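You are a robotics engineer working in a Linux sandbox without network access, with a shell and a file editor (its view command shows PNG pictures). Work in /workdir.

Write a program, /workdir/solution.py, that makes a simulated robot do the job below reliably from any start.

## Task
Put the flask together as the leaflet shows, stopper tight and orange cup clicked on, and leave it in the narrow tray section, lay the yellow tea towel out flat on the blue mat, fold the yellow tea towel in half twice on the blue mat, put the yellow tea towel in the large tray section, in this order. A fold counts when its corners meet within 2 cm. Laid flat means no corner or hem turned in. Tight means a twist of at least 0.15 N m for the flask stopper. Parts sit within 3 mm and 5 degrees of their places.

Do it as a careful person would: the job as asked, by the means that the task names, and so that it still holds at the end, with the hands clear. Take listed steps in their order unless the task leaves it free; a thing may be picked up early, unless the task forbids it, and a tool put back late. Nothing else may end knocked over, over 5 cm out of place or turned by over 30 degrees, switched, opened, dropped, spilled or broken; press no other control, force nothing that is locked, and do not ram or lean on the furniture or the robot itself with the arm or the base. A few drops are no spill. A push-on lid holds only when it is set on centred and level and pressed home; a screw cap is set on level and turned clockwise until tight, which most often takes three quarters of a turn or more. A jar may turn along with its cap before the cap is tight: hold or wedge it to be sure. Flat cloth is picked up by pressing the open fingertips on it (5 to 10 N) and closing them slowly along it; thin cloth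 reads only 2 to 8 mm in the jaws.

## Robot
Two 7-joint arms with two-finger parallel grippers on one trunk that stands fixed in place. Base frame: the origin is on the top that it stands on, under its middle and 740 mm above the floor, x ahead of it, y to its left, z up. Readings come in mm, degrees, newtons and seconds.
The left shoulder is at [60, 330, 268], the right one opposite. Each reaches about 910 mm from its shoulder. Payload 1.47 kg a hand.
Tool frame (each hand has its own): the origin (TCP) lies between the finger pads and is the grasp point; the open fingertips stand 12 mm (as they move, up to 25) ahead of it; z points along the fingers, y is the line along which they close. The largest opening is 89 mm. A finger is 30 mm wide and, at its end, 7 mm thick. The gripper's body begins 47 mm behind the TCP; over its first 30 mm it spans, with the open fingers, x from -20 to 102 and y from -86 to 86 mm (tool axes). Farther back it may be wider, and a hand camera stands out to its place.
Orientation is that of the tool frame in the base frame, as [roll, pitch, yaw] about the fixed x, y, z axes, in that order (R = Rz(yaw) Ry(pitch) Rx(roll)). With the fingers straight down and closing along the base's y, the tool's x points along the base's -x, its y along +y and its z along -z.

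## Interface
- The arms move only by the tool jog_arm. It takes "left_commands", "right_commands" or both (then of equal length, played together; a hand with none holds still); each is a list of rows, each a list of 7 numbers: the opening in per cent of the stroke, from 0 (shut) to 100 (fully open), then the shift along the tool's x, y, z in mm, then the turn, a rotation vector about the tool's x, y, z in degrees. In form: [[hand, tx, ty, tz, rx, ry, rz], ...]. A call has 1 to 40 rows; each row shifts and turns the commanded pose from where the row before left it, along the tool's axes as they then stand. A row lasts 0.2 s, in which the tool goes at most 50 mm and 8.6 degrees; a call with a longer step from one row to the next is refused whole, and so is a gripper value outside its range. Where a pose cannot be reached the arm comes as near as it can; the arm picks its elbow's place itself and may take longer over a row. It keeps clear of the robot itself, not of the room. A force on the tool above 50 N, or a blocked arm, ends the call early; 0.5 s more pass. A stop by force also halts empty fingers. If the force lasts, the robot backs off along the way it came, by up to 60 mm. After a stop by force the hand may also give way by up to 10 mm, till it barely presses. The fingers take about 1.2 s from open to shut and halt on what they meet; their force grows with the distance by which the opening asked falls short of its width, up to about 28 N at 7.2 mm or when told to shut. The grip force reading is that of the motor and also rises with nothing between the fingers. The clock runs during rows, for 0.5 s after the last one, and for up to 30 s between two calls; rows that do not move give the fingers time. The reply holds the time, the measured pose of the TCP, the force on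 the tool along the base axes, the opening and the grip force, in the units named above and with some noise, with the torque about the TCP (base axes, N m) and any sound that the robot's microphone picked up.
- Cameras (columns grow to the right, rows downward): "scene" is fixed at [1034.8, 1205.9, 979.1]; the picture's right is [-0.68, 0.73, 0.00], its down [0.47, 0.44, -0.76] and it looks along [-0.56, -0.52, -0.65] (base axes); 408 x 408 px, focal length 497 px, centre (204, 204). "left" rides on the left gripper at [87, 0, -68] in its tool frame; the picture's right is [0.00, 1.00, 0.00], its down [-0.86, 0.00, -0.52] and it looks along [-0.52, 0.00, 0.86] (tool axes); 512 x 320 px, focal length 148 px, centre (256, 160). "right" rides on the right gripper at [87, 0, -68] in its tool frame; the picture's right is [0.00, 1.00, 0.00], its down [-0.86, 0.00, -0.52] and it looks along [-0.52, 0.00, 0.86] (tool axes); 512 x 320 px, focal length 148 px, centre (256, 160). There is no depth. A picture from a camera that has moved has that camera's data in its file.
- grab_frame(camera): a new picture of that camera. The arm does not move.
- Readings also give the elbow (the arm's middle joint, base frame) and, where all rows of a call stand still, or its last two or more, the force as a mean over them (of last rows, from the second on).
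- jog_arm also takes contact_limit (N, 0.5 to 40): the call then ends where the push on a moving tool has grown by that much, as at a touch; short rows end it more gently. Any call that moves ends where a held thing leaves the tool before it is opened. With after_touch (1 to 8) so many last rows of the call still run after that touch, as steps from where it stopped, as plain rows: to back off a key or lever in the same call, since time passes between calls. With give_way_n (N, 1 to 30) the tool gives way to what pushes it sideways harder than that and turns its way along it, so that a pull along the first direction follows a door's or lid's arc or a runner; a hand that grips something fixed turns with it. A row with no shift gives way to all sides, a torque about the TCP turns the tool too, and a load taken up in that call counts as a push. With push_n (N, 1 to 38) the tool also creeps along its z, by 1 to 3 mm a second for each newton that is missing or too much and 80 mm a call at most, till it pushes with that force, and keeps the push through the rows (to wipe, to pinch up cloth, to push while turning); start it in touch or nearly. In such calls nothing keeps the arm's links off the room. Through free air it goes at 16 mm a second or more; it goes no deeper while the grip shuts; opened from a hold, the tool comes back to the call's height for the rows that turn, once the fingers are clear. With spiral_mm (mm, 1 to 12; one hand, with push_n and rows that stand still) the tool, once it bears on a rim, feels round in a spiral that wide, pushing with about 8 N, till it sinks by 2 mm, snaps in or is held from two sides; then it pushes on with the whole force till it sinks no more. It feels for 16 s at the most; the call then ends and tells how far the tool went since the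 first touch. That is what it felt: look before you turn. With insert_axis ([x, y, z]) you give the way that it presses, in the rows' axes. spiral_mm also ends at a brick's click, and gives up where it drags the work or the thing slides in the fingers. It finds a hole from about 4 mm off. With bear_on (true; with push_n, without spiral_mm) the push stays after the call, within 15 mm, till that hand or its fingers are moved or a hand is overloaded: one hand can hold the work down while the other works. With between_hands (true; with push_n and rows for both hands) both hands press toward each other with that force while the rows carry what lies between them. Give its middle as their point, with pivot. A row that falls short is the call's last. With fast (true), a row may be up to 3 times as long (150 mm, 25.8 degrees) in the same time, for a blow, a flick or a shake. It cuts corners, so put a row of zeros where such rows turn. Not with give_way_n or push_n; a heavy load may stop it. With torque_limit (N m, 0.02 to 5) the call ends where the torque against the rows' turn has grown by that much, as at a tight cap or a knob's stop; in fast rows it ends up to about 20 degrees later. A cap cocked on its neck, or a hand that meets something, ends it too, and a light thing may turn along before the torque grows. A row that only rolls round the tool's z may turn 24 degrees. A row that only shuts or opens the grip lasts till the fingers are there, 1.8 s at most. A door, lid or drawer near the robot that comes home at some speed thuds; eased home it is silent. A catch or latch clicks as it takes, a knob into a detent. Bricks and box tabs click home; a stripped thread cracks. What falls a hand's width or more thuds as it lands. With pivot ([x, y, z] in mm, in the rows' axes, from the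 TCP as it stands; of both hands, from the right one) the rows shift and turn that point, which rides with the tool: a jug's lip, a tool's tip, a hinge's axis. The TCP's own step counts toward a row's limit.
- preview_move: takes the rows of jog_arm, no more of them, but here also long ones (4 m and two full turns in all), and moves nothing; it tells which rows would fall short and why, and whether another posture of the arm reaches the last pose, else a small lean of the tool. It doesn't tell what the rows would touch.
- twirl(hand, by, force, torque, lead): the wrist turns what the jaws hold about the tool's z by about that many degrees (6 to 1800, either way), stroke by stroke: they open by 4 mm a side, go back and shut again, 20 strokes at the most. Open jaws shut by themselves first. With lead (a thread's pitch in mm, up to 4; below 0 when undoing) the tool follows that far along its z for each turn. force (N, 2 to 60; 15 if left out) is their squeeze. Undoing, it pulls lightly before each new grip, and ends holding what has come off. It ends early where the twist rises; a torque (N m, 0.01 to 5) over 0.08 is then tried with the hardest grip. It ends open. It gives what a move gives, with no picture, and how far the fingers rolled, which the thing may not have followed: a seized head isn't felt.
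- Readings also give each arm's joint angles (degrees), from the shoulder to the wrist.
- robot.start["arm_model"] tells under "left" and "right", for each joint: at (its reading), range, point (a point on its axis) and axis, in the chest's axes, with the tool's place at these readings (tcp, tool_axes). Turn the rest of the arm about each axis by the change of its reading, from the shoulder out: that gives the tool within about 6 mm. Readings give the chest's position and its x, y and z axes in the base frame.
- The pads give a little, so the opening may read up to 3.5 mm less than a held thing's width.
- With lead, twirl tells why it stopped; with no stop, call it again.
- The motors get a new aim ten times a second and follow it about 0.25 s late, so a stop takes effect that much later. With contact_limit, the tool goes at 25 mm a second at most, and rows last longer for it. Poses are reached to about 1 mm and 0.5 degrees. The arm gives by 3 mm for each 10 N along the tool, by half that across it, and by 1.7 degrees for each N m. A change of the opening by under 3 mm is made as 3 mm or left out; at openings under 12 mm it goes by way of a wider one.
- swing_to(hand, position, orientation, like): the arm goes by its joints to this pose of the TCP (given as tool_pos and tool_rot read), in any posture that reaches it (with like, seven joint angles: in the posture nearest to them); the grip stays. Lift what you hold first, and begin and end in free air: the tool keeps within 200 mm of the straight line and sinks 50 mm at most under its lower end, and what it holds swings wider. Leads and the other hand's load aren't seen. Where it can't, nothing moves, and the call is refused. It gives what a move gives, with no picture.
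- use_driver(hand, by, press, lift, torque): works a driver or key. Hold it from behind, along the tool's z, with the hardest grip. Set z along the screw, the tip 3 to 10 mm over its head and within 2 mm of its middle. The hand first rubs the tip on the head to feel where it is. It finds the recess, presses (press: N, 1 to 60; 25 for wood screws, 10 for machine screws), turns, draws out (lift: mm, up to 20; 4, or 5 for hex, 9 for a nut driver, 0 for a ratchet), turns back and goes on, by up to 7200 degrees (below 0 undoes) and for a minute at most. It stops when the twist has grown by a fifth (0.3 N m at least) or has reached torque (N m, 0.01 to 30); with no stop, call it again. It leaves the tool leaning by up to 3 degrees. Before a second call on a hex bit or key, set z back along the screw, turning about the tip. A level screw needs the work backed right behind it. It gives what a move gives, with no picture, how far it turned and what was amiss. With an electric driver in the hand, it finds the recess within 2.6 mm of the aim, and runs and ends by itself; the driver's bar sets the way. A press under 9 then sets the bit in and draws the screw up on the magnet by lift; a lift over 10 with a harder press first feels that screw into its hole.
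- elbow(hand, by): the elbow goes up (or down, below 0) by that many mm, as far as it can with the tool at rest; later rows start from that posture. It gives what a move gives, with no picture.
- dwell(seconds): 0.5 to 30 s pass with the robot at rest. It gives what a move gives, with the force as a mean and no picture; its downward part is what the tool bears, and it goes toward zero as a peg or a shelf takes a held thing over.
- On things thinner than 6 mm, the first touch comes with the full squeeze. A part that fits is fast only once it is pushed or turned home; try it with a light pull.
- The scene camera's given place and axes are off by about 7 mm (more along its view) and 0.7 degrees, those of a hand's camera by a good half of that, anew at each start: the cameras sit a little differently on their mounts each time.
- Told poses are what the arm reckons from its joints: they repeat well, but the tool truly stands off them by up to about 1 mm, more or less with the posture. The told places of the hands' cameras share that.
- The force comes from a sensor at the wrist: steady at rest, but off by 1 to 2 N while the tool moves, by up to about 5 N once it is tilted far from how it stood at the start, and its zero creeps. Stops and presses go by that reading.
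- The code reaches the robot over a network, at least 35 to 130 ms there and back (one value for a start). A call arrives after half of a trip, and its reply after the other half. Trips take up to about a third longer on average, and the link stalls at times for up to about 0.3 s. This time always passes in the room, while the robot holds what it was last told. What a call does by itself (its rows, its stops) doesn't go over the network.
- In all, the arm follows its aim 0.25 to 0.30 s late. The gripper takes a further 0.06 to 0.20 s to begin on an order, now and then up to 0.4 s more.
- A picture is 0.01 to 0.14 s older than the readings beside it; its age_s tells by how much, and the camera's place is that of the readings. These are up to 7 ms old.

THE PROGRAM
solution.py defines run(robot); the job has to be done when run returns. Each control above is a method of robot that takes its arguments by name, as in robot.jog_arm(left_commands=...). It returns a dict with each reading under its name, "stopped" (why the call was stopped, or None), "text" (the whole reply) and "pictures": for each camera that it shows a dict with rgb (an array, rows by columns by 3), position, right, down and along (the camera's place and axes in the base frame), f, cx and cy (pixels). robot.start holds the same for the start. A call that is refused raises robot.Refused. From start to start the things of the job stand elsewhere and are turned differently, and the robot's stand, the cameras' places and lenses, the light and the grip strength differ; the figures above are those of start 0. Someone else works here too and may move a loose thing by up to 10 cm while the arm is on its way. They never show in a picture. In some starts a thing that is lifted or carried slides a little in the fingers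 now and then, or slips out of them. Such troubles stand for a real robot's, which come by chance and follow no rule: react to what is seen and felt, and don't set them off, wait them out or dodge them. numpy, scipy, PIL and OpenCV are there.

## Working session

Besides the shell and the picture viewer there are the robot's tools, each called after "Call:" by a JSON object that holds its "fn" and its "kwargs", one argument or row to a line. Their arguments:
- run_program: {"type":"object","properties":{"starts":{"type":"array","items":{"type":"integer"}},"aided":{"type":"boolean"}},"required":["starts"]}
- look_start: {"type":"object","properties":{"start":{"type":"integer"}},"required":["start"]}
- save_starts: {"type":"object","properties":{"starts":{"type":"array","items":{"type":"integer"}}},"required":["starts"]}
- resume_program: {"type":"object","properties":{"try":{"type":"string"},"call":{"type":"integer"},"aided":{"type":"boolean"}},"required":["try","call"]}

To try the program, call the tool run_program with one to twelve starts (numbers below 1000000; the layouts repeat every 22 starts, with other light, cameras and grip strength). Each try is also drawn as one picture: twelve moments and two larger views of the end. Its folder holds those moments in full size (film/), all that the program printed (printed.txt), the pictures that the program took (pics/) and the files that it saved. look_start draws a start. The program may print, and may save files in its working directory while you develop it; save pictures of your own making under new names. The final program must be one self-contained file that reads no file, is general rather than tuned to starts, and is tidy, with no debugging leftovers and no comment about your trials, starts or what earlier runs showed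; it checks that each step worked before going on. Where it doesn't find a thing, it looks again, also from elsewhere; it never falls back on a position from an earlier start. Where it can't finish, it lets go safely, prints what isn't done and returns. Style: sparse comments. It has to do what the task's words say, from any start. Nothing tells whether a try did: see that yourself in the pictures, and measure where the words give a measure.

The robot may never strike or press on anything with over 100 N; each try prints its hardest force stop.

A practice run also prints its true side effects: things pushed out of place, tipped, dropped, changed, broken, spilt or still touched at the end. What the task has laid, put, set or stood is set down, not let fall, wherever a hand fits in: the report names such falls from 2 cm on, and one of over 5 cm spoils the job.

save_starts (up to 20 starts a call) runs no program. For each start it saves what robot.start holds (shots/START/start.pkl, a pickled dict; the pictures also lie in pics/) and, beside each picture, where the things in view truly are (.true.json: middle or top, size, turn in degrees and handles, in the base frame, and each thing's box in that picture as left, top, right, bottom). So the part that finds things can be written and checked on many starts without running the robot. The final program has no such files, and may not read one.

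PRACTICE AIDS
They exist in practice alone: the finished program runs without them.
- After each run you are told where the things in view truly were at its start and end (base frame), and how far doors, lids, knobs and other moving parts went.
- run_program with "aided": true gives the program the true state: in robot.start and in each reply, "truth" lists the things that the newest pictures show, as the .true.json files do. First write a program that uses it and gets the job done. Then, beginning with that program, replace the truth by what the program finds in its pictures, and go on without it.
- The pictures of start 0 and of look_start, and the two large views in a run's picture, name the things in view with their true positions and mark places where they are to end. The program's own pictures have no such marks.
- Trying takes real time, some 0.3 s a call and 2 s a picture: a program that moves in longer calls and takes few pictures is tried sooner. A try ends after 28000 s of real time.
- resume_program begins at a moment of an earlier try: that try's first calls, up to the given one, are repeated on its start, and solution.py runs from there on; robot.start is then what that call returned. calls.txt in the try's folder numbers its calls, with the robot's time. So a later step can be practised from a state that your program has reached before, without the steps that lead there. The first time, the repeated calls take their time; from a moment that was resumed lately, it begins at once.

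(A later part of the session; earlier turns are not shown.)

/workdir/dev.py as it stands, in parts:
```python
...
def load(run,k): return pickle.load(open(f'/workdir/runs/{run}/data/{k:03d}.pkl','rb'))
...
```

```bash
cd /workdir && cat src/c_view.py src/e_cloth.py src/f_bench.py
```

```text
# ---------------------------------------------------------------- pictures

class Lens:
    """What has been learnt about one hand camera: its mounting error and its colour cast."""

    def __init__(self):
        self.mount = np.zeros(6)
        self.gain = np.ones(3)


class View:
    """A picture with its pinhole camera."""

    def __init__(self, picture, lens):
        self.lens = lens
        self.rgb = np.asarray(picture['rgb'], np.float32)
        self.told_origin = np.array(picture['position'], float)
        self.told_axes = np.array([picture['right'], picture['down'], picture['along']], float)
        self.f = float(picture['f'])
        self.centre = np.array([picture['cx'], picture['cy']], float) - 0.5

    def pose(self):
        return self.told_origin + self.lens.mount[:3] @ self.told_axes, turn(self.lens.mount[3:]) @ self.told_axes

    def project(self, points):
        origin, axes = self.pose()
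        local = (np.asarray(points, float) - origin) @ axes.T
        return self.centre + self.f * local[..., :2] / np.maximum(local[..., 2:], 1e-3)

    def on_plane(self, pixels, z):
        origin, axes = self.pose()
        flat = (np.asarray(pixels, float) - self.centre) / self.f
        ray = np.concatenate([flat, np.ones_like(flat[..., :1])], -1) @ axes
        return origin + ray * (z - origin[2]) / ray[..., 2:]

    def sample(self, points):
        """Balanced colours at a 2-d array of points, and which points are seen past the gripper."""
        pixels = self.project(points).astype(np.float32)
        colours = cv2.remap(self.rgb, pixels[..., 0], pixels[..., 1], cv2.INTER_LINEAR,
                            borderMode=cv2.BORDER_REPLICATE)
        across, below = np.moveaxis(np.abs(pixels - (self.centre[0], 0)), -1, 0)
        slope = (below - self.centre[1]) / self.f
        gripper = (slope > 0.11) & (across / self.f < 0.42 + 1.15 * slope)
        seen = (across < self.centre[0] - 1) & (pixels[..., 1] > 1) & (slope < 0.72) & ~gripper
        return (colours + 6) * self.lens.gain, seen


class Grid:
    """A level raster of points in the base frame."""

    def __init__(self, low, high, cell):
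        self.low, self.cell = np.array(low[:2], float), cell
        self.xy = np.stack(np.meshgrid(*[np.arange(a, b, cell) for a, b in zip(self.low, high)], indexing='ij'), -1)

    def points(self, z):
        return np.dstack([self.xy, np.full(self.xy.shape[:2], float(z))])

    def place(self, index):
        return self.low + self.cell * np.asarray(index, float)

    def within(self, xy, radius):
        return np.linalg.norm(self.xy - np.asarray(xy)[:2], axis=-1) < radius

    def outline(self, mask):
        """The boundary of the largest patch of a mask, in mm."""
        contours = cv2.findContours(mask.astype(np.uint8), cv2.RETR_EXTERNAL, cv2.CHAIN_APPROX_NONE)[0]
        if not contours:
            return np.zeros((0, 2))
        return self.place(max(contours, key=cv2.contourArea)[:, 0, ::-1])


TABLE = Grid((60, -60), (540, 980), 2.0)


def chroma(colours):
    """Red over blue and red over green, as logarithms."""
    logs = np.log(colours)
    return logs[..., 0] - logs[..., 2], logs[..., 0] - logs[..., 1]


def disc(radius):
    return cv2.getStructuringElement(cv2.MORPH_ELLIPSE, (2 * radius + 1, 2 * radius + 1))


def morph(mask, operation, radius):
    return cv2.morphologyEx(mask.astype(np.uint8), operation, disc(radius)) > 0


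class Box:
    """A rectangle on the table; its first side runs nearest to the x axis."""

    def __init__(self, centre, size, yaw):
        self.centre, self.size, self.yaw = np.array(centre, float), np.array(size, float), float(yaw)
        self.axes = np.array([direction(yaw), direction(yaw + 90)])

    @classmethod
    def around(cls, points):
        centre, size, yaw = cv2.minAreaRect(np.asarray(points, np.float32))
        quarters = round(yaw / 90)
        return cls(centre, size[::-1] if quarters % 2 else size, yaw - 90 * quarters)

    def local(self, xy):
        return (np.asarray(xy)[..., :2] - self.centre) @ self.axes.T

    def world(self, local):
        return self.centre + np.asarray(local, float) @ self.axes

    def outside(self, xy):
        return np.max(np.abs(self.local(xy)) - self.size / 2, axis=-1)

    def corner(self, signs):
        return self.world(self.size / 2 * signs)


def balance(views):
    """Set the camera's gains so that the commonest near-grey, the table top, comes out grey."""
    tints = []
    for view in views:
        colours, seen = view.sample(TABLE.points(0))
        tints.append(np.dstack(chroma(cv2.blur(colours, (5, 5))))[seen])
    counts, warm, red = np.histogram2d(*np.concatenate(tints).T, bins=60, range=[(-0.3, 0.3)] * 2)
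    i, j = np.unravel_index(np.argmax(ndimage.gaussian_filter(counts, 1.5)), counts.shape)
    gain = np.array([0, red[j] + 0.005, warm[i] + 0.005])
    views[0].lens.gain *= np.exp(gain - gain.mean())


def vote(views, test, z=0, grid=TABLE):
    """For each cell, the share of the views seeing it whose colour there passes a test."""
    passed, seen_by = 0, 0
    for view in views:
        colours, seen = view.sample(grid.points(z))
        passed = passed + (seen & test(*chroma(cv2.blur(colours, (3, 3)))))
        seen_by = seen_by + seen
    return passed / np.maximum(seen_by, 1)


def is_blue(warm, red):
    return (warm < -0.15) & (warm < red - 0.08)


def is_yellow(warm, red):
    return (warm > 0.55) & (red < 0.42 * warm) & (red > 0)


def rough_mat(views):
    mask = morph((vote(views, is_blue) > 0.4) | (vote(views, is_yellow) > 0.3), cv2.MORPH_CLOSE, 5)
    outline = TABLE.outline(morph(mask & (TABLE.xy[..., 0] < 490), cv2.MORPH_OPEN, 20))
    if len(outline) < 400:
        raise Trouble('the mat is not in sight')
    return Box.around(outline)


def mat_edges(view, mat, reach):
    """Pixels where blue meets grey along the mat's sides, each with its axis and side."""
    found = []
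    steps = np.linspace(-reach, reach, 41)
    for axis, side in ((0, 1), (0, -1), (1, 1), (1, -1)):
        along = np.arange(-mat.size[1 - axis] / 2 + 15, mat.size[1 - axis] / 2 - 15, 2.0)
        local = np.zeros((len(along), len(steps), 2))
        local[..., axis] = side * (mat.size[axis] / 2 + steps)
        local[..., 1 - axis] = along[:, None]
        points = np.dstack([mat.world(local), np.ones(local.shape[:2])])
        colours, seen = view.sample(points)
        colours = ndimage.uniform_filter1d(colours, 7, axis=0)
        warm, red = chroma(colours)
        for row in range(3, len(along) - 3, 5):
            inner, outer = np.median(warm[row, :8]), np.median(warm[row, -8:])
            if not seen[row].all() or inner > -0.25 or abs(outer) > 0.1 or np.abs(red[row, -8:]).max() > 0.1:
                continue
            if warm[row].max() > 0.15 or np.ptp(np.log(colours[row, -8:, 1])) > 0.2:
                continue
            level = colours[row, :, 2] - colours[row, :, 0]
            step = np.argmin(np.convolve(level, [1] * 4 + [-1] * 4, 'valid')[4:-4]) + 8
            high, low = level[step - 8:step - 4].mean(), level[step + 4:step + 8].mean()
            if high - low > 6:
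                place = step - 4.5 + np.sum((level[step - 4:step + 4] - low) / (high - low))
                point = points[row, 0] + (points[row, 1] - points[row, 0]) * place
                found.append([*view.project(point), axis, side])
    return np.array(found).reshape(-1, 4)


def calibrate(views, mat, learn_mat):
    """Fit the camera's mounting, and the mat if asked, so that the mat's sides agree in all views."""
    lens = views[0].lens
    for reach in (30, 14, 10):
        edges = [mat_edges(view, mat, reach) for view in views]
        known = np.r_[mat.centre, mat.size, mat.yaw]

        def misfit(guess):
            lens.mount = guess[:6]
            box = Box(guess[6:8], guess[8:10], guess[10])
            errors = [guess[:3] / 8, guess[3:6] / 0.8, (guess[6:] - known) * (0.02 if learn_mat else 50)]
            for view, found in zip(views, edges):
                points = view.on_plane(found[:, :2], 1)
                axis = found[:, 2].astype(int)
                gap = box.local(points)[np.arange(len(axis)), axis] * found[:, 3] - box.size[axis] / 2
                errors.append(gap * 300 / np.linalg.norm(points - view.told_origin, axis=1))
            return np.concatenate(errors)

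        fit = optimize.least_squares(misfit, np.r_[lens.mount, known], loss='soft_l1', f_scale=0.7, diff_step=None)
        lens.mount = fit.x[:6]
        mat = Box(fit.x[6:8], fit.x[8:10], fit.x[10])
        log('calib', reach, [len(e) for e in edges], lens.mount.round(2), fit.x[6:].round(1), np.median(np.abs(fit.fun)).round(2))
    return mat


# ---------------------------------------------------------------- the towel in pictures

def is_cream(warm, red):
    return (warm > 0.1) & (red < 0.42 * warm + 0.03) & (red > -0.05)


def towel_mask(view, mat, z=3, grid=TABLE):
    colours, seen = view.sample(grid.points(z))
    warm, red = chroma(colours)
    yellow = morph(is_yellow(warm, red) & seen & (grid.xy[..., 1] < 925), cv2.MORPH_OPEN, 1)
    pale = is_cream(warm, red) | ((mat.outside(grid.xy) < -6) & (warm > -0.07) & (red > -0.13))
    near = morph(yellow, cv2.MORPH_DILATE, round(24 / grid.cell))
    mask = morph(morph(yellow, cv2.MORPH_CLOSE, round(9 / grid.cell)) | (pale & near & seen), cv2.MORPH_OPEN, 1)
    labels, count = ndimage.label(mask)
    if not count:
        return mask
    sizes = ndimage.sum(yellow, labels, range(1, count + 1))
    return ndimage.binary_fill_holes(labels == 1 + np.argmax(sizes))


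class Shape:
    """The towel's silhouette on the table."""

    def __init__(self, view, mat, z=3, box=None):
        self.view, self.z = view, z
        self.mask = towel_mask(view, mat, z)
        self.cells = TABLE.xy[self.mask]
        self.outline = TABLE.outline(self.mask)
        if len(self.cells) < 500:
            raise Trouble('the towel is not in sight')
        self.centre = self.cells.mean(0)
        self.area = len(self.cells) * TABLE.cell ** 2
        self.box = box or Box.around(self.outline)

    def inward(self, xy, radius=55):
        """The heading from a point of the outline into the cloth."""
        return heading(self.cells[np.linalg.norm(self.cells - xy, axis=1) < radius].mean(0) - xy)

    def corners(self, radius=36, sharpest=0.37):
        """Points of the outline with little cloth about them."""
        kernel = disc(round(radius / TABLE.cell)).astype(np.float32)
        cover = cv2.filter2D(self.mask.astype(np.float32), -1, kernel / kernel.sum(), borderType=cv2.BORDER_CONSTANT)
        cover = cover[tuple(np.round((self.outline - TABLE.low) / TABLE.cell).astype(int).T)]
        found = []
        for i in np.argsort(cover):
            if cover[i] < sharpest and all(dist(self.outline[i], xy) > 45 for xy in found):
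                found.append(self.outline[i])
        return found

    def farthest(self, xy):
        return self.outline[np.argmax(np.linalg.norm(self.outline - xy, axis=1))]

    def extreme(self, toward):
        return self.outline[np.argmax(self.outline @ np.asarray(toward, float))]

    def corner(self, signs):
        """The cloth's corner that belongs to a corner of its box."""
        return self.extreme(np.asarray(signs) @ self.box.axes)

    def runs_along(self, xy, angle, radius=45):
        """How well the checks on top at a place run along and across a heading, from -1 to 1."""
        grid = Grid(xy - radius, xy + radius, 2.0)
        warm = cv2.GaussianBlur(chroma(self.view.sample(grid.points(self.z))[0])[0], (0, 0), 1)
        dx, dy = np.gradient(warm)
        weight = (dx * dx + dy * dy) * grid.within(xy, radius)
        return float(np.average(np.cos(4 * (np.arctan2(dy, dx) - np.radians(angle))), weights=weight + 1e-12))

    def square_corner(self, signs):
        """Where the two hems that run toward a corner of the box would meet."""
        local = self.box.local(self.outline) * signs
        short = self.box.size / 2 - local
        meet = self.box.size / 2
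        for axis in (0, 1):
            on_hem = (short[:, axis] < 40) & (short[:, 1 - axis] > 45) & (short[:, 1 - axis] < 100)
            if on_hem.any():
                meet[axis] = np.median(local[on_hem, axis])
        return self.box.world(meet * signs)

    def gap(self, signs):
        """How much cloth is missing at a corner."""
        return float((self.square_corner(signs) - self.corner(signs)) @ unit(np.asarray(signs) @ self.box.axes))


# ---------------------------------------------------------------- the work place

PARK = at((330, -120), 300), down(50)
LEFT_VIEWS = [((330, 600, 260), 90), ((350, 620, 260), 0), ((330, 600, 240), -90), ((345, 380, 360), 0)]
RIGHT_VIEWS = [((350, 130, 240), 90), ((350, 130, 300), 0), ((380, 100, 200), -70)]


class Bench:
    """The arms with their cameras, and where the mat and the tray are."""

    def __init__(self, robot):
        self.arms = Arms(robot)
        self.lens = {LEFT: Lens(), RIGHT: Lens(), "scene": Lens()}
        self.mat = self.tray = None

    def look(self, hand):
        return View(self.arms.picture(hand), self.lens[hand])

    def tour(self, hand, poses, shift=(0, 0, 0)):
        views = []
        for pos, yaw in poses:
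            self.arms.rise(hand, 240 if self.arms.pos(hand)[0] > 200 else 330)
            self.arms.swing(hand, np.add(pos, shift), down(yaw))
            views.append(self.look(hand))
        return views

    def park(self):
        self.arms.rise(RIGHT, 170)
        self.arms.swing(RIGHT, *PARK)

    def survey(self):
        """Look the table over with both hands and true up their cameras; gives the left hand's views."""
        views = self.tour(LEFT, LEFT_VIEWS[:2])
        others = self.tour(RIGHT, RIGHT_VIEWS)
        self.park()
        views += self.tour(LEFT, LEFT_VIEWS[2:])
        close = self.tour(LEFT, [((400, 400, 180), 130)])
        balance(views)
        balance(others)
        self.mat = calibrate(views + close, rough_mat(views), learn_mat=True)
        calibrate(others, self.mat, learn_mat=False)
        self.tray = find_tray(views)
        return views

    def check_tray(self):
        """Look whether the tray has been moved; a new place counts once two looks agree on it."""
        places = [self.tray]
        for attempt in range(4):
            try:
                tray = find_tray(self.tour(LEFT, LEFT_VIEWS[:2], shift=(0, 60 - 30 * attempt, 15 * attempt)), self.tray)
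            except Trouble:
                continue
            for place in places:
                if dist(tray.centre, place.centre) < 12 and abs(wrap(tray.yaw - place.yaw)) < 6:
                    self.tray = place
                    return
            places.append(tray)
```

```bash
cd /workdir && cat src/d_things.py src/g_flask.py
```

```text
# ---------------------------------------------------------------- flask parts and tray

class Part(NamedTuple):
    """An upright round part, in mm."""
    name: str
    tinted: Callable
    width: float
    height: float
    rims: tuple         # radii of the circles that its top shows
    depth: float        # how far down the fingertips take it
    set_on: float       # its top above the flask's foot when it is let go
    home: float         # its top above the flask's foot when it is in place


def is_grey(warm, red):
    return (np.abs(warm) < 0.35) & (np.abs(red) < 0.2)


def is_green(warm, red):
    return (red < -0.2) & (warm > red)


def is_orange(warm, red):
    return (red > 0.15) & (red > 0.45 * warm)


BODY = Part('flask body', is_green, 58, 136, (12.5, 15.5), 56, 136, 136)
STRAINER = Part('strainer', is_grey, 22, 42, (9.0, 11.3), 18, 156, 146)
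STOPPER = Part('stopper', is_grey, 39, 31, (18.5,), 22, 156, 149)
WHITE_CUP = Part('white cup', is_grey, 47, 40, (22.0,), 26, 157, 157)
ORANGE_CUP = Part('orange cup', is_orange, 58, 52, (27.5,), 32, 169, 164)
FLASK = ORANGE_CUP._replace(name='flask', height=164, depth=56)
PARTS = BODY, ORANGE_CUP, WHITE_CUP, STOPPER, STRAINER


def roundness(view, grid, z, radius, width):
    """How well the edges seen at height z run along a circle about each cell (-1 to 1), and where it is seen."""
    colours, seen = view.sample(grid.points(z))
    logs = cv2.GaussianBlur(np.log(colours), (0, 0), 0.7 * width / grid.cell)
    dx, dy = np.gradient(logs, grid.cell, axis=(0, 1))
    weight = seen / ((dx * dx + dy * dy).sum(2) + (0.06 / width) ** 2)
    steps = np.arange(-int((radius + 3 * width) / grid.cell), int((radius + 3 * width) / grid.cell) + 1) * grid.cell
    x, y = np.meshgrid(steps, steps, indexing='ij')
    ring = np.exp(-0.5 * ((np.hypot(x, y) - radius) / width) ** 2)
    ring /= ring.sum()
    angle = 2 * np.arctan2(y, x)
    score = (cv2.filter2D((dx * dx - dy * dy).sum(2) * weight, -1, ring * np.cos(angle))
             + cv2.filter2D(2 * (dx * dy).sum(2) * weight, -1, ring * np.sin(angle)))
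    return score, cv2.filter2D(seen.astype(float), -1, ring)


def peak(grid, score):
    i, j = np.unravel_index(np.argmax(score), score.shape)
    near = score[max(i - 1, 0):i + 2, max(j - 1, 0):j + 2]
    shift = np.zeros(2)
    if near.shape == (3, 3):
        for axis, (a, b, c) in enumerate((near[:, 1], near[1, :])):
            shift[axis] = 0.5 * (a - c) / min(a - 2 * b + c, -1e-9)
    return grid.place((i, j) + shift), float(score[i, j])


def part_map(views, part, grid):
    rim = np.mean(part.rims)
    scores, seen = zip(*[roundness(view, grid, part.height, rim, 1.6) for view in views])
    score = sum(scores) / np.maximum(sum(seen), 1.5)
    tint = vote(views, part.tinted, 0.3 * part.height if part is BODY else part.height, grid)
    tint = ndimage.uniform_filter(tint, int(1.3 * rim / grid.cell))
    return score * np.clip(tint / 0.5, 0.2, 1)


def find_parts(views, parts, taken=()):
    """Where each part most likely stands; `taken` lists (place, radius) where none can be."""
    places, taken = {}, list(taken)
    for part in parts:
        score = part_map(views, part, TABLE)
        for xy, radius in taken:
            score[TABLE.within(xy, radius + part.width / 2 - 4)] = 0
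        xy, best = peak(TABLE, score)
        log('part', part.name, xy.round(1), round(best, 2))
        if best > 0.3:
            places[part] = xy
            taken.append((xy, part.width / 2))
    return places


def find_top(view, part, near, z):
    """The middle of a part's top circle close to a guess, or None."""
    grid = Grid(near - 60, near + 60, 0.6)
    score = np.mean([roundness(view, grid, z, rim, 0.8)[0] for rim in part.rims], axis=0)
    xy, best = peak(grid, np.where(grid.within(near, 12), score, 0))
    log('top', part.name, xy.round(1), round(best, 2))
    return xy if best > 0.3 and dist(xy, near) < 11 else None


TRAY_SIZE, TRAY_HEIGHT, TRAY_FLOOR = np.array([345.0, 220.0]), 28, 6
NARROW_AT, DIVIDER_AT, LARGE_AT = -127, -85, 42


def is_brown(warm, red):
    return (warm > 0.2) & (red > 0.1) & (red > 0.42 * warm)


def large_section(tray):
    return Box(tray.world((LARGE_AT, 0)), (248, 208), tray.yaw)


def find_tray(views, earlier=None):
    """The tray, turned so that its first axis runs from the narrow section to the large one."""
    brown = np.minimum(vote(views, is_brown, 0), vote(views, is_brown, TRAY_HEIGHT))
    outline = TABLE.outline(morph(morph(brown > 0.7, cv2.MORPH_CLOSE, 3), cv2.MORPH_OPEN, 25))
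    if len(outline) < 300:
        raise Trouble('the tray is not in sight')
    rough = Box.around(outline)
    tray = Box(rough.centre, TRAY_SIZE, rough.yaw + (0 if rough.size[0] > rough.size[1] else 90))
    if earlier:     # the flask may hide the narrow end
        tray = Box(tray.centre, TRAY_SIZE, earlier.yaw + wrap(tray.yaw - earlier.yaw, 180))
        along = tray.local(outline)[:, 0]
        tray.centre += tray.axes[0] * (along.max() - TRAY_SIZE[0] / 2)
        outline = outline[along > along.max() - 220]

    def misfit(pose):
        return Box(pose[:2], TRAY_SIZE - 3, pose[2]).outside(outline)

    fit = optimize.least_squares(misfit, np.r_[tray.centre, tray.yaw], loss='cauchy')
    log('tray', fit.x.round(1), np.percentile(np.abs(fit.fun), 80).round(1))
    if np.percentile(np.abs(fit.fun), 80) > 9:
        raise Trouble('the tray is partly hidden')
    trays = [Box(fit.x[:2], TRAY_SIZE, fit.x[2] + flip) for flip in (0, 180)]
    return trays[0] if earlier else max(trays, key=lambda tray: divider_contrast(views, tray))


def divider_contrast(views, tray):
    local = Grid((DIVIDER_AT - 20, -80), (DIVIDER_AT + 20, 80), 2.0)
    points = np.dstack([tray.world(local.xy), local.points(TRAY_HEIGHT)[..., 2]])
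    spreads = [np.ptp(np.log(colours).mean((1, 2))) for colours, seen in (view.sample(points) for view in views)
               if seen.all()]
    return float(np.mean(spreads)) if spreads else 0.0


# ---------------------------------------------------------------- the flask

HOLD_HEADING, HOLD_HEIGHT = 100.0, 65.0
WORK_YAW = HOLD_HEADING - 180
CLEAR = 235         # TCP height at which an empty hand passes over the flask


class FlaskWork:
    """The left hand builds the flask on a free spot while the right hand holds its body."""

    def __init__(self, bench, views):
        self.bench, self.arms = bench, bench.arms
        self.places = find_parts(views, PARTS)
        self.loose = list(PARTS)
        self.spot = self.neck = None
        self.foot = 0.0
        self.in_hand = np.zeros(3)
        self.towel = TABLE.xy[towel_mask(views[-1], bench.mat)]

    def free_spot(self):
        things = np.vstack([self.towel[::7], *self.places.values()])
        low = self.bench.mat.corner((0, -1))[1]

        def room(xy):
            hand = xy - np.outer(np.arange(0, 200, 20), direction(HOLD_HEADING))
            return min(np.linalg.norm(things[:, None] - hand, axis=2).min(), 120) - 0.2 * dist(xy, (435, low + 140))

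        return max((np.array([x, y]) for x in (420, 435, 470) for y in np.arange(low + 90, 300, 15)), key=room)

    def inspect(self, part, near, top):
        """Two pictures half a turn apart give a top's middle in line with the tool; None if it is not there."""
        arms, found = self.arms, []
        outward = arms.outward(LEFT, near)
        now = wrap(heading(arms.rot(LEFT)[:, 0]) - arms.outward(LEFT, arms.pos(LEFT)))
        if arms.width(LEFT) < 60:
            arms.set_grip({LEFT: 89})
        for side in (90, -90) if now > 0 else (-90, 90):
            arms.travel(LEFT, at(near, top + 90), down(outward + side), over=CLEAR)
            found.append(find_top(self.bench.look(LEFT), part, near, top))
            if found[-1] is None:
                return None
        tr(part)
        return np.mean(found, axis=0) if dist(*found) < 12 else None

    def locate(self, part):
        for attempt in range(4):
            if part in self.places:
                xy = self.inspect(part, self.places[part], part.height)
                if xy is not None:
                    self.places[part] = xy
                    return xy
            views = self.bench.tour(LEFT, LEFT_VIEWS, shift=(25 * attempt, -30 * attempt, 0))
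            self.places = find_parts(views, self.loose, [] if self.neck is None else [(self.neck, 45)])
            for other in self.loose: tr(other)
        raise Trouble(f'the {part.name} was not found')

    def grasp_yaw(self, part, xy, opening, failed):
        """The turn of the hand that leaves its fingers most room."""
        def room(yaw):
            tips = np.array([xy + direction(yaw + 90) * side * (opening / 2 + out) + direction(yaw) * along
                             for side in (-1, 1) for out in (0, 12) for along in (-15, 0, 15)])
            gaps = [np.linalg.norm(tips - place, axis=1).min() - other.width / 2
                    for other, place in self.places.items() if other is not part]
            shunned = any(abs(yaw - other) < 35 for other in failed)
            return min(14, self.bench.tray.outside(tips).min(), *gaps) - 0.02 * abs(yaw) - 50 * shunned
        return 0 if part is BODY else max(range(-70, 101, 10), key=room)

    def holds(self, part):
        return abs(self.arms.width(LEFT) - part.width + 1) < 4

    def grasp(self, part, top, yaw, opening):
        arms = self.arms
        arms.swing(LEFT, at(top, top[2] + 40), down(yaw))
        arms.set_grip({LEFT: opening})
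        if arms.feel(LEFT, top[2] - part.depth + fingers(part.width), 4):
            arms.shift([LEFT], UP * 3)
        if top[2] - arms.pos(LEFT)[2] + fingers(part.width) > part.depth / 2:
            arms.set_grip({LEFT: 0})
            if self.holds(part):
                self.in_hand = arms.rot(LEFT).T @ (top - arms.pos(LEFT)) * (1, 0, 1)
                return True
            arms.set_grip({LEFT: opening})
        log('grasp failed', part.name)
        arms.rise(LEFT, top[2] + 90)
        return False

    def pick(self, part):
        opening, yaws = min(part.width + 24, 89), []
        for _ in range(5):
            xy = self.locate(part)
            yaws.append(self.grasp_yaw(part, xy, opening, yaws))
            if self.grasp(part, at(xy, part.height), yaws[-1], opening):
                return
        raise Trouble(f'the {part.name} could not be gripped')

    def carry(self, part, top, yaw):
        """Bring the held part's top to a place, over the other things; tell whether it is still held."""
        arms, rot = self.arms, down(yaw)
        goal = top - rot @ self.in_hand
        over = max(goal[2], 85 + part.height + self.in_hand[2])
        arms.rise(LEFT, over)
        if self.holds(part):
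            arms.swing(LEFT, at(goal, over), rot)
        if self.holds(part) and over > goal[2]:
            arms.go(LEFT, goal, step=25, hold=1)
        if not self.holds(part): log('slipped', part.name, arms.pos(LEFT))
        return self.holds(part)

    def top_held(self):
        return self.arms.pos(LEFT)[2] - self.in_hand[2]

    def let_go(self, part):
        self.arms.set_grip({LEFT: min(part.width + 20, 89)})
        self.arms.shift([LEFT], UP * (45 - self.in_hand[2]), step=25)

    def stand(self, part, xy, floor, yaw):
        """Carry the held part to a place and stand it there."""
        if not self.carry(part, at(xy, floor + part.height + 40), yaw):
            return False
        self.arms.feel(LEFT, floor + part.height + self.in_hand[2] - 6, 4)
        log('stand', part.name, self.top_held() - part.height - floor)
        held = self.holds(part)
        self.let_go(part)
        return held

    def hold_pose(self, back, z):
        along = at(direction(HOLD_HEADING), 0)
        return at(self.spot, z) - along * back, frame(along, UP)

    def set_up(self):
        """Stand the body on a free spot and take it in the right hand."""
        arms = self.arms
        self.spot = self.free_spot()
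        self.foot = 1.0 if self.bench.mat.outside(self.spot) < 25 else 0.0
        for _ in range(4):
            self.pick(BODY)
            if self.stand(BODY, self.spot, self.foot, WORK_YAW):
                self.places[BODY] = self.spot
                if dist(self.locate(BODY), self.spot) < 20:
                    break
        else:
            raise Trouble('the flask body could not be stood on a free spot')
        self.spot = self.places.pop(BODY)
        self.loose.remove(BODY)
        arms.swing(RIGHT, *self.hold_pose(200, 210))
        arms.go(RIGHT, *self.hold_pose(75, HOLD_HEIGHT), step=30)
        arms.go(RIGHT, *self.hold_pose(6, HOLD_HEIGHT), step=5, contact_limit=5)
        arms.set_grip({RIGHT: 0})
        if abs(arms.width(RIGHT) - BODY.width) > 5:
            raise Trouble('the right hand missed the flask')
        self.neck = self.inspect(BODY, self.spot, self.foot + BODY.height)
        if self.neck is None:
            raise Trouble('the neck of the flask was not found')

    def set_on(self, part, stack):
        """Fetch a part and lower it onto the flask, whose top is at `stack`."""
        arms = self.arms
        for _ in range(4):
            self.pick(part)
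            if self.carry(part, at(self.neck, self.foot + stack + part.height + 14), WORK_YAW):
                break
        else:
            raise Trouble(f'the {part.name} keeps slipping away')
        goal = self.foot + part.set_on
        arms.feel(LEFT, goal + self.in_hand[2] - (0 if part is STRAINER else 4), 8, step=3)
        log('set on', part.name, self.top_held() - goal)
        for _ in range(2):
            if self.top_held() > goal + 5:
                arms.push(LEFT, 9, spiral_mm=4)
                log('set on spiral', part.name, self.top_held() - goal)

    def press(self, part, force):
        """Press on the flask's top with the shut fingertips; tell whether the part is home."""
        arms = self.arms
        arms.go(LEFT, at(self.neck, self.foot + part.set_on + 45))
        arms.set_grip({LEFT: 0})
        arms.feel(LEFT, self.foot + part.home + 18, 2)
        if force:
            arms.push(LEFT, force)
        top = arms.tips(LEFT)[2] - self.foot
        log('press', part.name, top, top - part.home)
        arms.shift([LEFT], UP * 35)
        return abs(top - part.home) < 2.5

    def screw(self):
        """Turn the held stopper until it is tight."""
        arms = self.arms
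        arms.push(LEFT, 8)
        for _ in range(3):
            arms.call('twirl', {LEFT: None}, hand=LEFT, by=1000, force=28, torque=0.3, lead=3)
            log('twirl', arms.state['stopped'])
            if 'torque asked for' in arms.state['text']:
                return
        raise Trouble('the stopper does not come tight')

    def fit(self, part, stack):
        self.set_on(part, stack)
        if part is STOPPER:
            self.screw()
        if part is ORANGE_CUP:
            self.arms.push(LEFT, 14)
        self.let_go(part)
        if not self.press(part, 26 if part is ORANGE_CUP else 0):
            raise Trouble(f'the {part.name} does not sit in its place')
        self.loose.remove(part)
        self.places.pop(part, None)

    def free_right_hand(self):
        self.arms.set_grip({RIGHT: 89})
        self.arms.move({RIGHT: [self.hold_pose(75, HOLD_HEIGHT), self.hold_pose(200, 210)]}, step=30)
        self.arms.swing(RIGHT, *PARK)

    def find_flask(self, *guesses):
        """Find the standing flask at one of some (place, floor), or else anywhere on the table."""
        for xy, floor in guesses:
            self.neck, self.foot = self.inspect(FLASK, xy, floor + FLASK.height), floor
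            if self.neck is not None:
                return
        self.loose, self.places = [FLASK], {}
        self.neck, self.foot = self.locate(FLASK), 0.0

    def stow(self):
        arms, bench = self.arms, self.bench
        bench.check_tray()
        for attempt in range(4):
            place = bench.tray.world((NARROW_AT, 45))
            arms.set_grip({LEFT: 82})
            arms.travel(LEFT, at(self.neck, CLEAR + 30), down(WORK_YAW), over=CLEAR + 30)
            held = self.grasp(FLASK, at(self.neck, self.foot + FLASK.height), WORK_YAW, 82)
            if attempt == 0:
                self.free_right_hand()
            stood = held and self.stand(FLASK, place, TRAY_FLOOR, 0)
            self.find_flask(*[(place, TRAY_FLOOR), (self.neck, self.foot)][::1 if stood else -1])
            if not (stood and self.press(ORANGE_CUP, 0)) and not self.press(ORANGE_CUP, 20):
                raise Trouble('the orange cup has come off its seat')
            for part in PARTS: tr(part)
            if self.foot == TRAY_FLOOR and dist(self.neck, place) < 15:
                return
        raise Trouble('the flask does not stand in the narrow section')

    def run(self):
        self.set_up()
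        stack = BODY.height
        for part in STRAINER, STOPPER, WHITE_CUP, ORANGE_CUP:
            self.fit(part, stack)
            stack = part.home
        self.stow()
```

```bash
cd /workdir && cat src/z_dev.py src/r_main.py src/x1.py src/x2.py src/x3.py mk.sh; cat ev.py st.py show.py ctx.py
```

```text
# ---- dev only
import time, pickle
T0 = time.time()
import os
LOG = open('trace.txt', 'a')
START = int(os.getcwd().split('start')[-1].split('_')[0]) if 'start' in os.getcwd() else 0
VAR = dict(lay=START % 3, fold=START % 3, stow=START // 3 % 2)
BUDGET = [1e9]
class TimeUp(BaseException): pass
def log(*a):
    print(*a, file=LOG, flush=True)
    if a[0] in ('length', 'STAGE spread', 'LAY') and time.time() - T0 > BUDGET[0] + (200 if a[0] == 'LAY' else 0): raise TimeUp
def load_chains():
    s = pickle.load(open('/workdir/shots/1/start.pkl', 'rb'))
    return {h: Chain(s['arm_model'][h], np.array(s['chest position'])) for h in (LEFT, RIGHT)}
NCALL = [0]
def trace(arms, name, args):
    s = arms.state
    NCALL[0] += 1
    hands = [h for h in (LEFT, RIGHT) if h + '_commands' in args or args.get('hand') == h] or [LEFT, RIGHT]
    known = ('t:', 'left_', 'right_', 'chest', 'left joints allow', 'right joints allow', 'stops so far', 'hardest press', 'the left forearm leant XX')
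    extra = [l for l in s['text'].split('\n') if not l.startswith(known)]
    opts = {k: v for k, v in args.items() if not k.endswith('_commands') and k not in ('hand', 'position', 'orientation', 'like')}
    line = '  [%d|%.1f|%.0f] %s %s' % (NCALL[0], s['t'], time.time() - T0, name, opts or '')
    for h in hands:
        line += ' %s p%s r%s F%s M%s w%.1f g%.0f q%s' % (h[0].upper(), s[h + '_tool_pos'], [round(v) for v in s[h + '_tool_rot']], s[h + '_force'], s[h + '_moment'][2], s[h + '_grip_width'], s[h + '_grasp_force'], [round(v) for v in s[h + '_joint angles']])
    log(line.replace(', ', ','), [e[:150] for e in extra] or '')

TRUTH = {}
NPIC = [0]
def record(arms, camera, reply, tag=''):
    seen = {t['name']: t for t in reply.get('truth', [])}
    TRUTH.update(seen)
    arms.truth = TRUTH
    os.makedirs('data', exist_ok=True)
    NPIC[0] += 1
    NCALL[0] += 1
    keep = {k: v for k, v in reply.items() if k not in ('pictures', 'text', 'truth')}
    pickle.dump(dict(camera=camera, picture=reply['pictures'][camera], truth=dict(TRUTH), seen=list(seen), state=keep), open('data/%03d.pkl' % NPIC[0], 'wb'))
    log('  PIC', NPIC[0], camera, 'call', NCALL[0])
TNAME = {'strainer': 'tea strainer', 'stopper': 'flask stopper', 'flask': 'orange cup'}
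def tr(part):
    t = TRUTH.get(TNAME.get(part.name, part.name))
    if t: log('   TRUTH', part.name, t['centre'], t['tilt'], t['yaw'], t['foot_top_z'])
def tw():
    t = TRUTH.get('yellow tea towel')
    if t:
        c = np.array(t['own_corners'])
        log('   TOWEL', [[int(v) for v in k] for k in c], t['lies_open'], t['top_z'], 'd', [round(dist(c[i, :2], c[j, :2])) for i in range(4) for j in range(i)])
def near_corner(xy):
    t = TRUTH.get('yellow tea towel')
    if not t: return None
    d = [dist(c[:2], xy) for c in t['own_corners']]
    return 'c%d@%d' % (np.argmin(d), min(d))

def restore(bench, run):
    """Calibration of an earlier try, for resumed runs."""
    cache = f'/workdir/runs/{run}/bench.pkl'
    if not os.path.exists(cache):
        ds = [pickle.load(open(f'/workdir/runs/{run}/data/{k:03d}.pkl', 'rb')) for k in range(1, 9)]
        vs = [View(d['picture'], bench.lens[d['camera']]) for d in ds]
        views, others = vs[:2] + vs[5:7], vs[2:5]
        balance(views); balance(others)
        mat = calibrate(views + vs[7:], rough_mat(views), True)
        calibrate(others, mat, False)
        tray = find_tray(views)
        pickle.dump(({h: (l.mount, l.gain) for h, l in bench.lens.items()}, (mat.centre, mat.size, mat.yaw), (tray.centre, tray.size, tray.yaw)), open(cache, 'wb'))
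    lens, mat, tray = pickle.load(open(cache, 'rb'))
    for h, (m, g) in lens.items():
        bench.lens[h].mount, bench.lens[h].gain = m, g
    bench.mat, bench.tray = Box(*mat), Box(*tray)

def claim():
    """A running number, so that calls made together can try different things."""
    n = 0
    while True:
        try:
            os.mkdir(f'/workdir/viz/claim{n}')
            log('VARIANT', n, time.strftime('%H:%M:%S'))
            return n
        except FileExistsError:
            n += 1


def run(robot):
    bench = Bench(robot)
    try:
        FlaskWork(bench, bench.survey()).run()
    except (Trouble, robot.Refused) as why:
        print('Flask:', why)
        return
    try:
        TowelWork(bench).run()
    except (Trouble, robot.Refused) as why:
        print('Towel:', why)


def run(robot):
    BUDGET[0] = 2100
    bench = Bench(robot)
    try:
        FlaskWork(bench, bench.survey()).run()
    except (Trouble, robot.Refused) as why:
        print('Flask:', why)
        return
    try:
        while time.time() - T0 < 1500:
            TowelWork(bench).run()
            log('note DONE')
    except (Trouble, robot.Refused, TimeUp) as why:
        print('Towel:', why)

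def run(robot):
    bench = Bench(robot); arms = bench.arms
    restore(bench, '011_start2')
    v = claim()
    off, bite = [(0, 44), (20, 44)][v]
    work = TowelWork(bench)
    whole = work.overview()
    target = (whole.corner((-1, 1)) + whole.corner((1, 1))) / 2
    end = whole.box.corner((0, -1))
    shape = work.see((end[0] - 20, end[1] + 20, 210), 6)
    along = whole.box.axes[1]
    across = whole.box.axes[0]
    hem = (shape.corner((-1, -1)) + shape.corner((1, -1))) / 2 + along * FRINGE + across * off
    target = target - along * FRINGE + across * off
    rot = down(whole.box.yaw, 5, heading(along))
    grasp = work.hem_grasp(hem, -along, rot, bite)
    arms.travel(LEFT, grasp.pose[0] + UP * 50, grasp.pose[1], over=110)
    work.pinch({LEFT: grasp}, 8, rows=6)
    def snap():
        bench.look(LEFT); tw(); bench.look('scene')
    def lead(marks, step=25):
        arms.move({LEFT: [tips_at(at(target + along * s, z), down(whole.box.yaw, lean, heading(along))) for s, z, lean in marks]}, step, hold=1)
    snap()
    lead([(-340, 90, 0), (-230, 170, 0)]); snap()
    lead([(-125, 110, 0)]); snap()
    lead([(-70, 55, 0), (-bite + 3, 16, 0)], 20); snap()
    arms.set_grip({LEFT: 36}); snap()
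    lead([(-25, 20, 0), (18, 20, 0)], 10)
    arms.shift([LEFT], (0, 10, 30), (0, -20, 60), step=25)
    work.see((360, target[1] - 100, 240), 10)

def run(robot):
    bench = Bench(robot); arms = bench.arms
    restore(bench, '011_start2')
    v = claim()
    work = TowelWork(bench)
    def snap(s=''):
        bench.look(LEFT); log('note', s, arms.width(LEFT), arms.pos(LEFT)[2]); tw()
    strip = work.overview()
    across, along = strip.box.axes
    for side, bite, h, top in [(-1, 46, 4, 5), (1, 46, 5, 16), (-1, 32, 5, 16), (1, 60, 5, 16)]:
        log('VARIANT', side, bite, h, top)
        near, far = work.end_of(strip.box, side, 6)
        out = along * side
        edge = far + unit(near - far) * 35
        opening = bite + 14
        def pose(o):
            lean = min(top, np.degrees(np.arcsin(h / o)) + 1)
            return tips_at(at(edge + out * (o / 2 - bite), 8), down(strip.box.yaw, -lean, heading(out)))
        p, r = pose(opening)
        arms.travel(LEFT, p + UP * 50, r, over=110)
        arms.grip[LEFT] = arms.percent(opening)
        arms.go(LEFT, p + UP * 20, r, hold=3)
        arms.go(LEFT, p, r, step=5, contact_limit=4)
        arms.push(LEFT, 8)
        os_ = np.linspace(opening, 6, 7)
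        rows = []
        for a, b in zip(os_, os_[1:]):
            (p0, r0), (p1, r1) = pose(a), pose(b)
            rows.append([b / 0.89, *(r0.T @ (p1 - p0)), *rotvec(r0.T @ r1)])
        rows.append([0] * 7)
        for part in rows[:3], rows[3:5], rows[5:]:
            arms.jog({LEFT: part}, push_n=8)
            snap('closing')
        arms.grip[LEFT] = 0
        arms.shift([LEFT], UP * 25, step=15, hold=2)
        work.draw(edge, -out, [(bite + 20, 70)], yaw=0)
        snap('lifted')
        work.draw(edge, -out, [(bite - 10, 25)], yaw=0)
        arms.set_grip({LEFT: 70})
        work.draw(edge, -out, [(bite - 20, 12), (-35, 12), (-35, 60)], 12, yaw=0)
#!/bin/bash
# usage: mk.sh files...   (dev build)
cd /workdir/src; cat a_head.py b_motion.py c_view.py d_things.py e_cloth.py f_bench.py g_flask.py $(ls h_towel.py 2>/dev/null) z_dev.py "$@" > ../solution.py
rm -rf /workdir/viz/claim*; cd ..; python3 -c "import solution"; rm -f trace.txt
"""compact history of a run: ev.py spread|fold runs..."""
import re,sys,ast,glob,numpy as np
def events(run):
    ev=[]; pic=None
    for l in open(f'{run}/trace.txt'):
        l=l.strip().replace('np.float64','').replace('array','')
        if l.startswith('PIC'): pic=int(l.split()[1])
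        elif l.startswith('TOWEL'):
            m=re.match(r'TOWEL (\[\[.*\]\]) ([\d.]+) ([\d.]+)',l); ev.append(('T',pic,np.array(ast.literal_eval(m[1])),float(m[2]),float(m[3])))
        elif l.startswith('['):
            if 'left the tool' in l: ev.append(('LOST',l[:14]))
            if 'passed its limit' in l: ev.append(('FORCE',l[:14]))
        elif l: ev.append((l.split()[0],l))
    return ev
def spread(run):
    out=''; on=False; last=None; pend=None
    for e in events(run):
        if e[0]=='STAGE': on='spread' in e[1]; out+=' || ' if on else ''
        if not on: continue
        if e[0]=='T':
            last=e
            if pend: out+='%s=%.2f(P%d) '%(pend,e[3],e[1]); pend=None
        if e[0]=='length':
            m=re.findall(r'c(\d)@(\d+)',e[1]); out+='%d[%s%s] '%(float(e[1].split()[1]),*[a if int(b)<45 else '-' for a,b in m])
        if e[0]=='flaps': out+='M '
        if e[0]=='LAY': pend='L'+e[1].split()[1]
        if e[0]=='VARIANT' and pend=='L-1': pend+='v'+e[1].split()[2]
        if e[0] in('LOST','FORCE','FLAT'): out+=e[0]+' '
        if e[0]=='note' and 'hems' in e[1]: out+='g'+','.join(re.findall(r'\]\), (-?\d+)\)',e[1]))+' '
        if e[0]=='note' and 'iron' in e[1]: out+='i '
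    print(run[-2:],out)
def fold(run):
    on=False; prev=None; print('==',run)
    for e in events(run):
        if e[0]=='FLAT': print(' flat P%d'%last[1],last[2].tolist(),last[3])
        if e[0]=='T': last=e
        if e[0]=='STAGE': on='spread' not in e[1]; continue
        if not on: continue
        if e[0]=='T':
            c=e[2]
            if prev is not None and np.abs(c-prev).max()<=1: continue
            prev=c; d=[np.linalg.norm(c[i,:2]-c[j,:2]) for i in range(4) for j in range(i)]
            d=[round(v) for v in d if v<150]
            print('  P%d'%e[1],' | '.join('%d %d %d'%tuple(p) for p in c),' ',max(d) if len(d)==6 else d)
        elif e[0]=='pinch': print('  pinch w',re.findall(r'\]\), ([\d.]+)',e[1]))
        elif e[0] in('VARIANT','LOST','FORCE') or 'DONE' in e[1] or 'refused' in e[1]: print('  ',e[1])
if __name__=='__main__':
    for a in sys.argv[2:]:
        for run in sorted(glob.glob(f'runs/{a}*')): globals()[sys.argv[1]](run)
import re,sys,ast,numpy as np
for run in sys.argv[1:]:
    print('==',run); tag=''; pic=0
    for l in open(f'runs/{run}/trace.txt'):
        l=l.strip()
        if l.startswith('PIC'): pic=int(l.split()[1])
        if l.startswith('VARIANT') and ':' not in l: print(l)
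        if l.startswith('note'): tag=l[5:]
        if l.startswith('TOWEL'):
            m=re.match(r'TOWEL (\[\[.*\]\]) ([\d.]+) ([\d.]+)',l); c=np.array(ast.literal_eval(m[1]))
            d=max(np.linalg.norm(c[i,:2]-c[j,:2]) for i in range(4) for j in range(i)); d3=max(np.linalg.norm(c[i]-c[j]) for i in range(4) for j in range(i))
            print(' P%d %-16s'%(pic,tag),' | '.join('%d %d %d'%tuple(p) for p in c),' xy %d 3d %d top %s'%(d,d3,m[3])); tag=''
import sys
from dev import *
from mont import montage
# usage: show.py W COLS run:k[:x0,y0,x1,y1] ...
ims=[]
for a in sys.argv[3:]:
    p=a.split(':'); 
    for k in p[1].split(','):
        d=load(p[0],int(k)); im=d['picture']['rgb'][...,::-1]
        if len(p)>2: x0,y0,x1,y1=map(int,p[2].split(',')); im=im[y0:y1,x0:x1]
        elif d['camera']=='scene': im=im[110:300,20:300]
        else: im=im[:200,110:410]
        ims.append(np.ascontiguousarray(im))
montage(ims,'viz/m.png',int(sys.argv[1]),int(sys.argv[2]))
from dev import *
import re,ast
def bench_of(run):
    """lens, mat, tray from the trace of a run"""
    L=[l for l in open(f'runs/{run}/trace.txt') if l.startswith('calib 10')]
    f=lambda l:[np.array([float(v) for v in m.split()]) for m in re.findall(r'\[([-\d. e+]+)\]',l)][-2:]
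    lens={LEFT:Lens(),RIGHT:Lens()}
    lens[LEFT].mount,m=f(L[0]); lens[RIGHT].mount,_=f(L[1])
    vs=[View(d['picture'],lens[d['camera']]) for d in (load(run,k) for k in range(1,8))]
    balance(vs[:2]+vs[5:7]); balance(vs[2:5])
    return lens,Box(m[:2],m[2:4],m[4])
def view_of(run,k,lens):
    d=load(run,k); return View(d['picture'],lens[d['camera']]),d
```

```bash
cd /workdir && python3 ev.py fold 052_start46 052_start47 052_start48 052_start50 | cut -c1-120
```

```text
== runs/052_start46
 flat P33 [[452, 121, 2], [158, 124, 8], [158, 555, 2], [452, 554, 2]] 0.99
  pinch w ['2.5', '2.9']
  P34 440 117 4 | 441 116 2 | 440 555 6 | 443 548 7   [1, 8]
   VARIANT fold 2
  pinch w ['9.7']
  P37 438 495 37 | 425 496 35 | 440 555 6 | 443 549 6   61
  P38 440 547 15 | 435 536 15 | 441 555 5 | 443 549 6   20
  P39 441 547 11 | 437 538 11 | 441 555 5 | 443 549 5   17
   VARIANT stow 0
  pinch w ['6.1']
  P43 439 413 261 | 438 394 277 | 436 414 247 | 436 414 255   20
  P44 349 740 65 | 332 746 82 | 350 740 50 | 351 742 59   19
  P45 400 742 16 | 393 745 23 | 406 740 7 | 399 738 10   14
  P46 401 741 13 | 395 742 15 | 406 738 8 | 399 737 8   12
   note DONE
== runs/052_start47
 flat P33 [[452, 119, 2], [164, 117, 2], [157, 551, 2], [451, 554, 2]] 1.0
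  pinch w ['2.4', '2.4']
  P34 442 120 7 | 437 118 7 | 441 555 3 | 444 554 5   [5, 3]
   VARIANT fold 0
  pinch w ['3.5']
  P37 448 564 11 | 432 507 25 | 442 555 2 | 444 554 4   59
  P38 448 565 11 | 437 516 26 | 442 555 2 | 444 554 4   50
  P39 448 564 11 | 436 514 20 | 442 555 2 | 444 554 4   51
   VARIANT stow 0
  pinch w ['10.0']
  P43 438 431 265 | 430 391 238 | 436 429 233 | 438 430 245   41
  P44 395 748 70 | 353 759 42 | 388 751 37 | 390 749 52   43
  P45 431 735 11 | 378 747 25 | 416 738 7 | 417 736 8   54
   note DONE
 flat P58 [[450, 116, 8], [187, 120, 6], [158, 551, 2], [450, 552, 8]] 0.98
  pinch w ['2.4', '2.4']
  P59 438 119 16 | 436 122 11 | 440 556 7 | 441 552 13   [4, 4]
   VARIANT fold 1
  pinch w ['4.1']
  P62 444 485 45 | 438 491 45 | 441 549 7 | 442 545 13   64
  P63 451 524 28 | 442 517 22 | 442 549 3 | 445 546 4   32
  P64 450 523 24 | 442 518 22 | 442 549 3 | 445 546 4   31
   VARIANT stow 1
  pinch w ['8.4']
  P68 442 422 269 | 429 408 282 | 441 400 234 | 443 405 235   22
  P69 394 746 72 | 374 760 90 | 371 752 37 | 376 750 40   24
  P70 419 726 7 | 411 738 11 | 397 750 7 | 404 741 11   33
  P71 431 725 7 | 430 731 10 | 408 750 7 | 415 741 10   34
   note DONE
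== runs/052_start48
 flat P39 [[416, 130, 6], [128, 115, 13], [127, 531, 2], [388, 559, 2]] 0.96
  pinch w ['2.9', '2.3']
  P40 441 117 7 | 439 117 2 | 439 551 2 | 434 548 4   [2, 6]
   VARIANT fold 1
  pinch w ['10.1']
  P43 431 478 41 | 451 321 4 | 439 551 2 | 434 548 4   [73, 70, 6]
  P44 439 496 15 | 451 321 4 | 439 551 2 | 434 549 4   [55, 53, 5]
  P45 439 497 16 | 451 321 4 | 439 551 2 | 436 550 4   [54, 53, 3]
== runs/052_start50
 flat P35 [[170, 552, 2], [440, 550, 2], [439, 117, 2], [153, 129, 2]] 0.98
  pinch w ['2.4', '2.7']
  P36 435 555 6 | 437 549 6 | 439 116 4 | 441 118 2   [6, 3]
   VARIANT fold 0
  pinch w ['6.0']
  P39 436 555 3 | 438 549 4 | 424 557 7 | 424 552 12   16
  P41 435 555 4 | 438 550 5 | 424 557 7 | 426 552 12   16
   VARIANT stow 1
  pinch w ['6.5']
  P45 414 431 252 | 440 409 253 | 431 419 258 | 427 422 267   34
  P46 391 763 58 | 364 742 60 | 375 749 64 | 378 753 73   34
  P47 428 740 9 | 396 739 21 | 405 745 24 | 421 749 33   32
  P48 423 736 13 | 392 738 11 | 427 750 8 | 447 754 15   57
   note DONE
```

```bash
cd /workdir && cat dev.py mont.py; python3 - <<'E'
import pickle
d=pickle.load(open('runs/052_start46/data/060.pkl','rb'))
print(d['truth']['yellow tea towel'])
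E
```

```text
import pickle,sys,numpy as np,cv2,glob,os,time
def log(*a):
    if VERBOSE[0]: print(*a)
VERBOSE=[True]
for f in ['a_head','b_motion','c_view','d_things','e_cloth']:
    if os.path.exists(f'/workdir/src/{f}.py'): exec(compile(open(f'/workdir/src/{f}.py').read(),f,'exec'))
def load(run,k): return pickle.load(open(f'/workdir/runs/{run}/data/{k:03d}.pkl','rb'))
def top_image(v,grid=None,z=0):
    c,seen=v.sample((grid or TABLE).points(z)); c=np.clip(c,0,255)*np.where(seen,1,0.3)[...,None]
    return np.ascontiguousarray(c.astype(np.uint8)[::-1,::-1,::-1])
import sys,cv2,glob,numpy as np,os
def montage(files,out,w=512,cols=3):
    ims=[]
    for f in files:
        im=cv2.imread(f) if isinstance(f,str) else f
        s=w/max(im.shape[1],im.shape[0]*1.25); im=cv2.resize(im,None,fx=s,fy=s,interpolation=cv2.INTER_AREA if s<1 else cv2.INTER_CUBIC)
        if isinstance(f,str): cv2.putText(im,os.path.basename(f)[:-4],(3,14),0,0.5,(0,0,255),1)
        ims.append(im)
    rows=[]
    for i in range(0,len(ims),cols):
        r=ims[i:i+cols]; H=max(a.shape[0] for a in r)
        row=np.zeros((H,w*cols,3),np.uint8)
        for j,a in enumerate(r): row[:a.shape[0],j*w:j*w+a.shape[1]]=a
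        rows.append(row)
    cv2.imwrite(out,np.vstack(rows))
if __name__=='__main__':
    w=int(sys.argv[1]); cols=int(sys.argv[2]); montage(sys.argv[3:],'/workdir/viz/m.png',w,cols)Traceback (most recent call last):
  File "<stdin>", line 2, in <module>
FileNotFoundError: [Errno 2] No such file or directory: 'runs/052_start46/data/060.pkl'
```

```bash
cd /workdir && python3 - <<'E'
import pickle
d=pickle.load(open('runs/052_start46/data/040.pkl','rb'))
print(d['truth']['yellow tea towel'])
E
python3 show.py 500 3 052_start46:40,41,42,47 052_start47:40,42,46,65,72 052_start50:42,44,49
```

```text
{'name': 'yellow tea towel', 'centre': [375.0, 444.0, 5.0], 'corners': [[446.0, 335.0, 3.0], [441.0, 555.0, 5.0], [296.0, 552.0, 10.0], [298.0, 336.0, 2.0]], 'top_z': 24.0, 'own_corners': [[441.0, 547.0, 11.0], [437.0, 538.0, 11.0], [441.0, 555.0, 5.0], [443.0, 549.0, 5.0]], 'lies_open': 0.26}Traceback (most recent call last):
  File "/workdir/show.py", line 9, in <module>
    d=load(p[0],int(k)); im=d['picture']['rgb'][...,::-1]
  File "/workdir/dev.py", line 7, in load
    def load(run,k): return pickle.load(open(f'/workdir/runs/{run}/data/{k:03d}.pkl','rb'))
                                        ~~~~^^^^^^^^^^^^^^^^^^^^^^^^^^^^^^^^^^^^^^^^^^^^^^
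FileNotFoundError: [Errno 2] No such file or directory: '/workdir/runs/052_start47/data/072.pkl'
```

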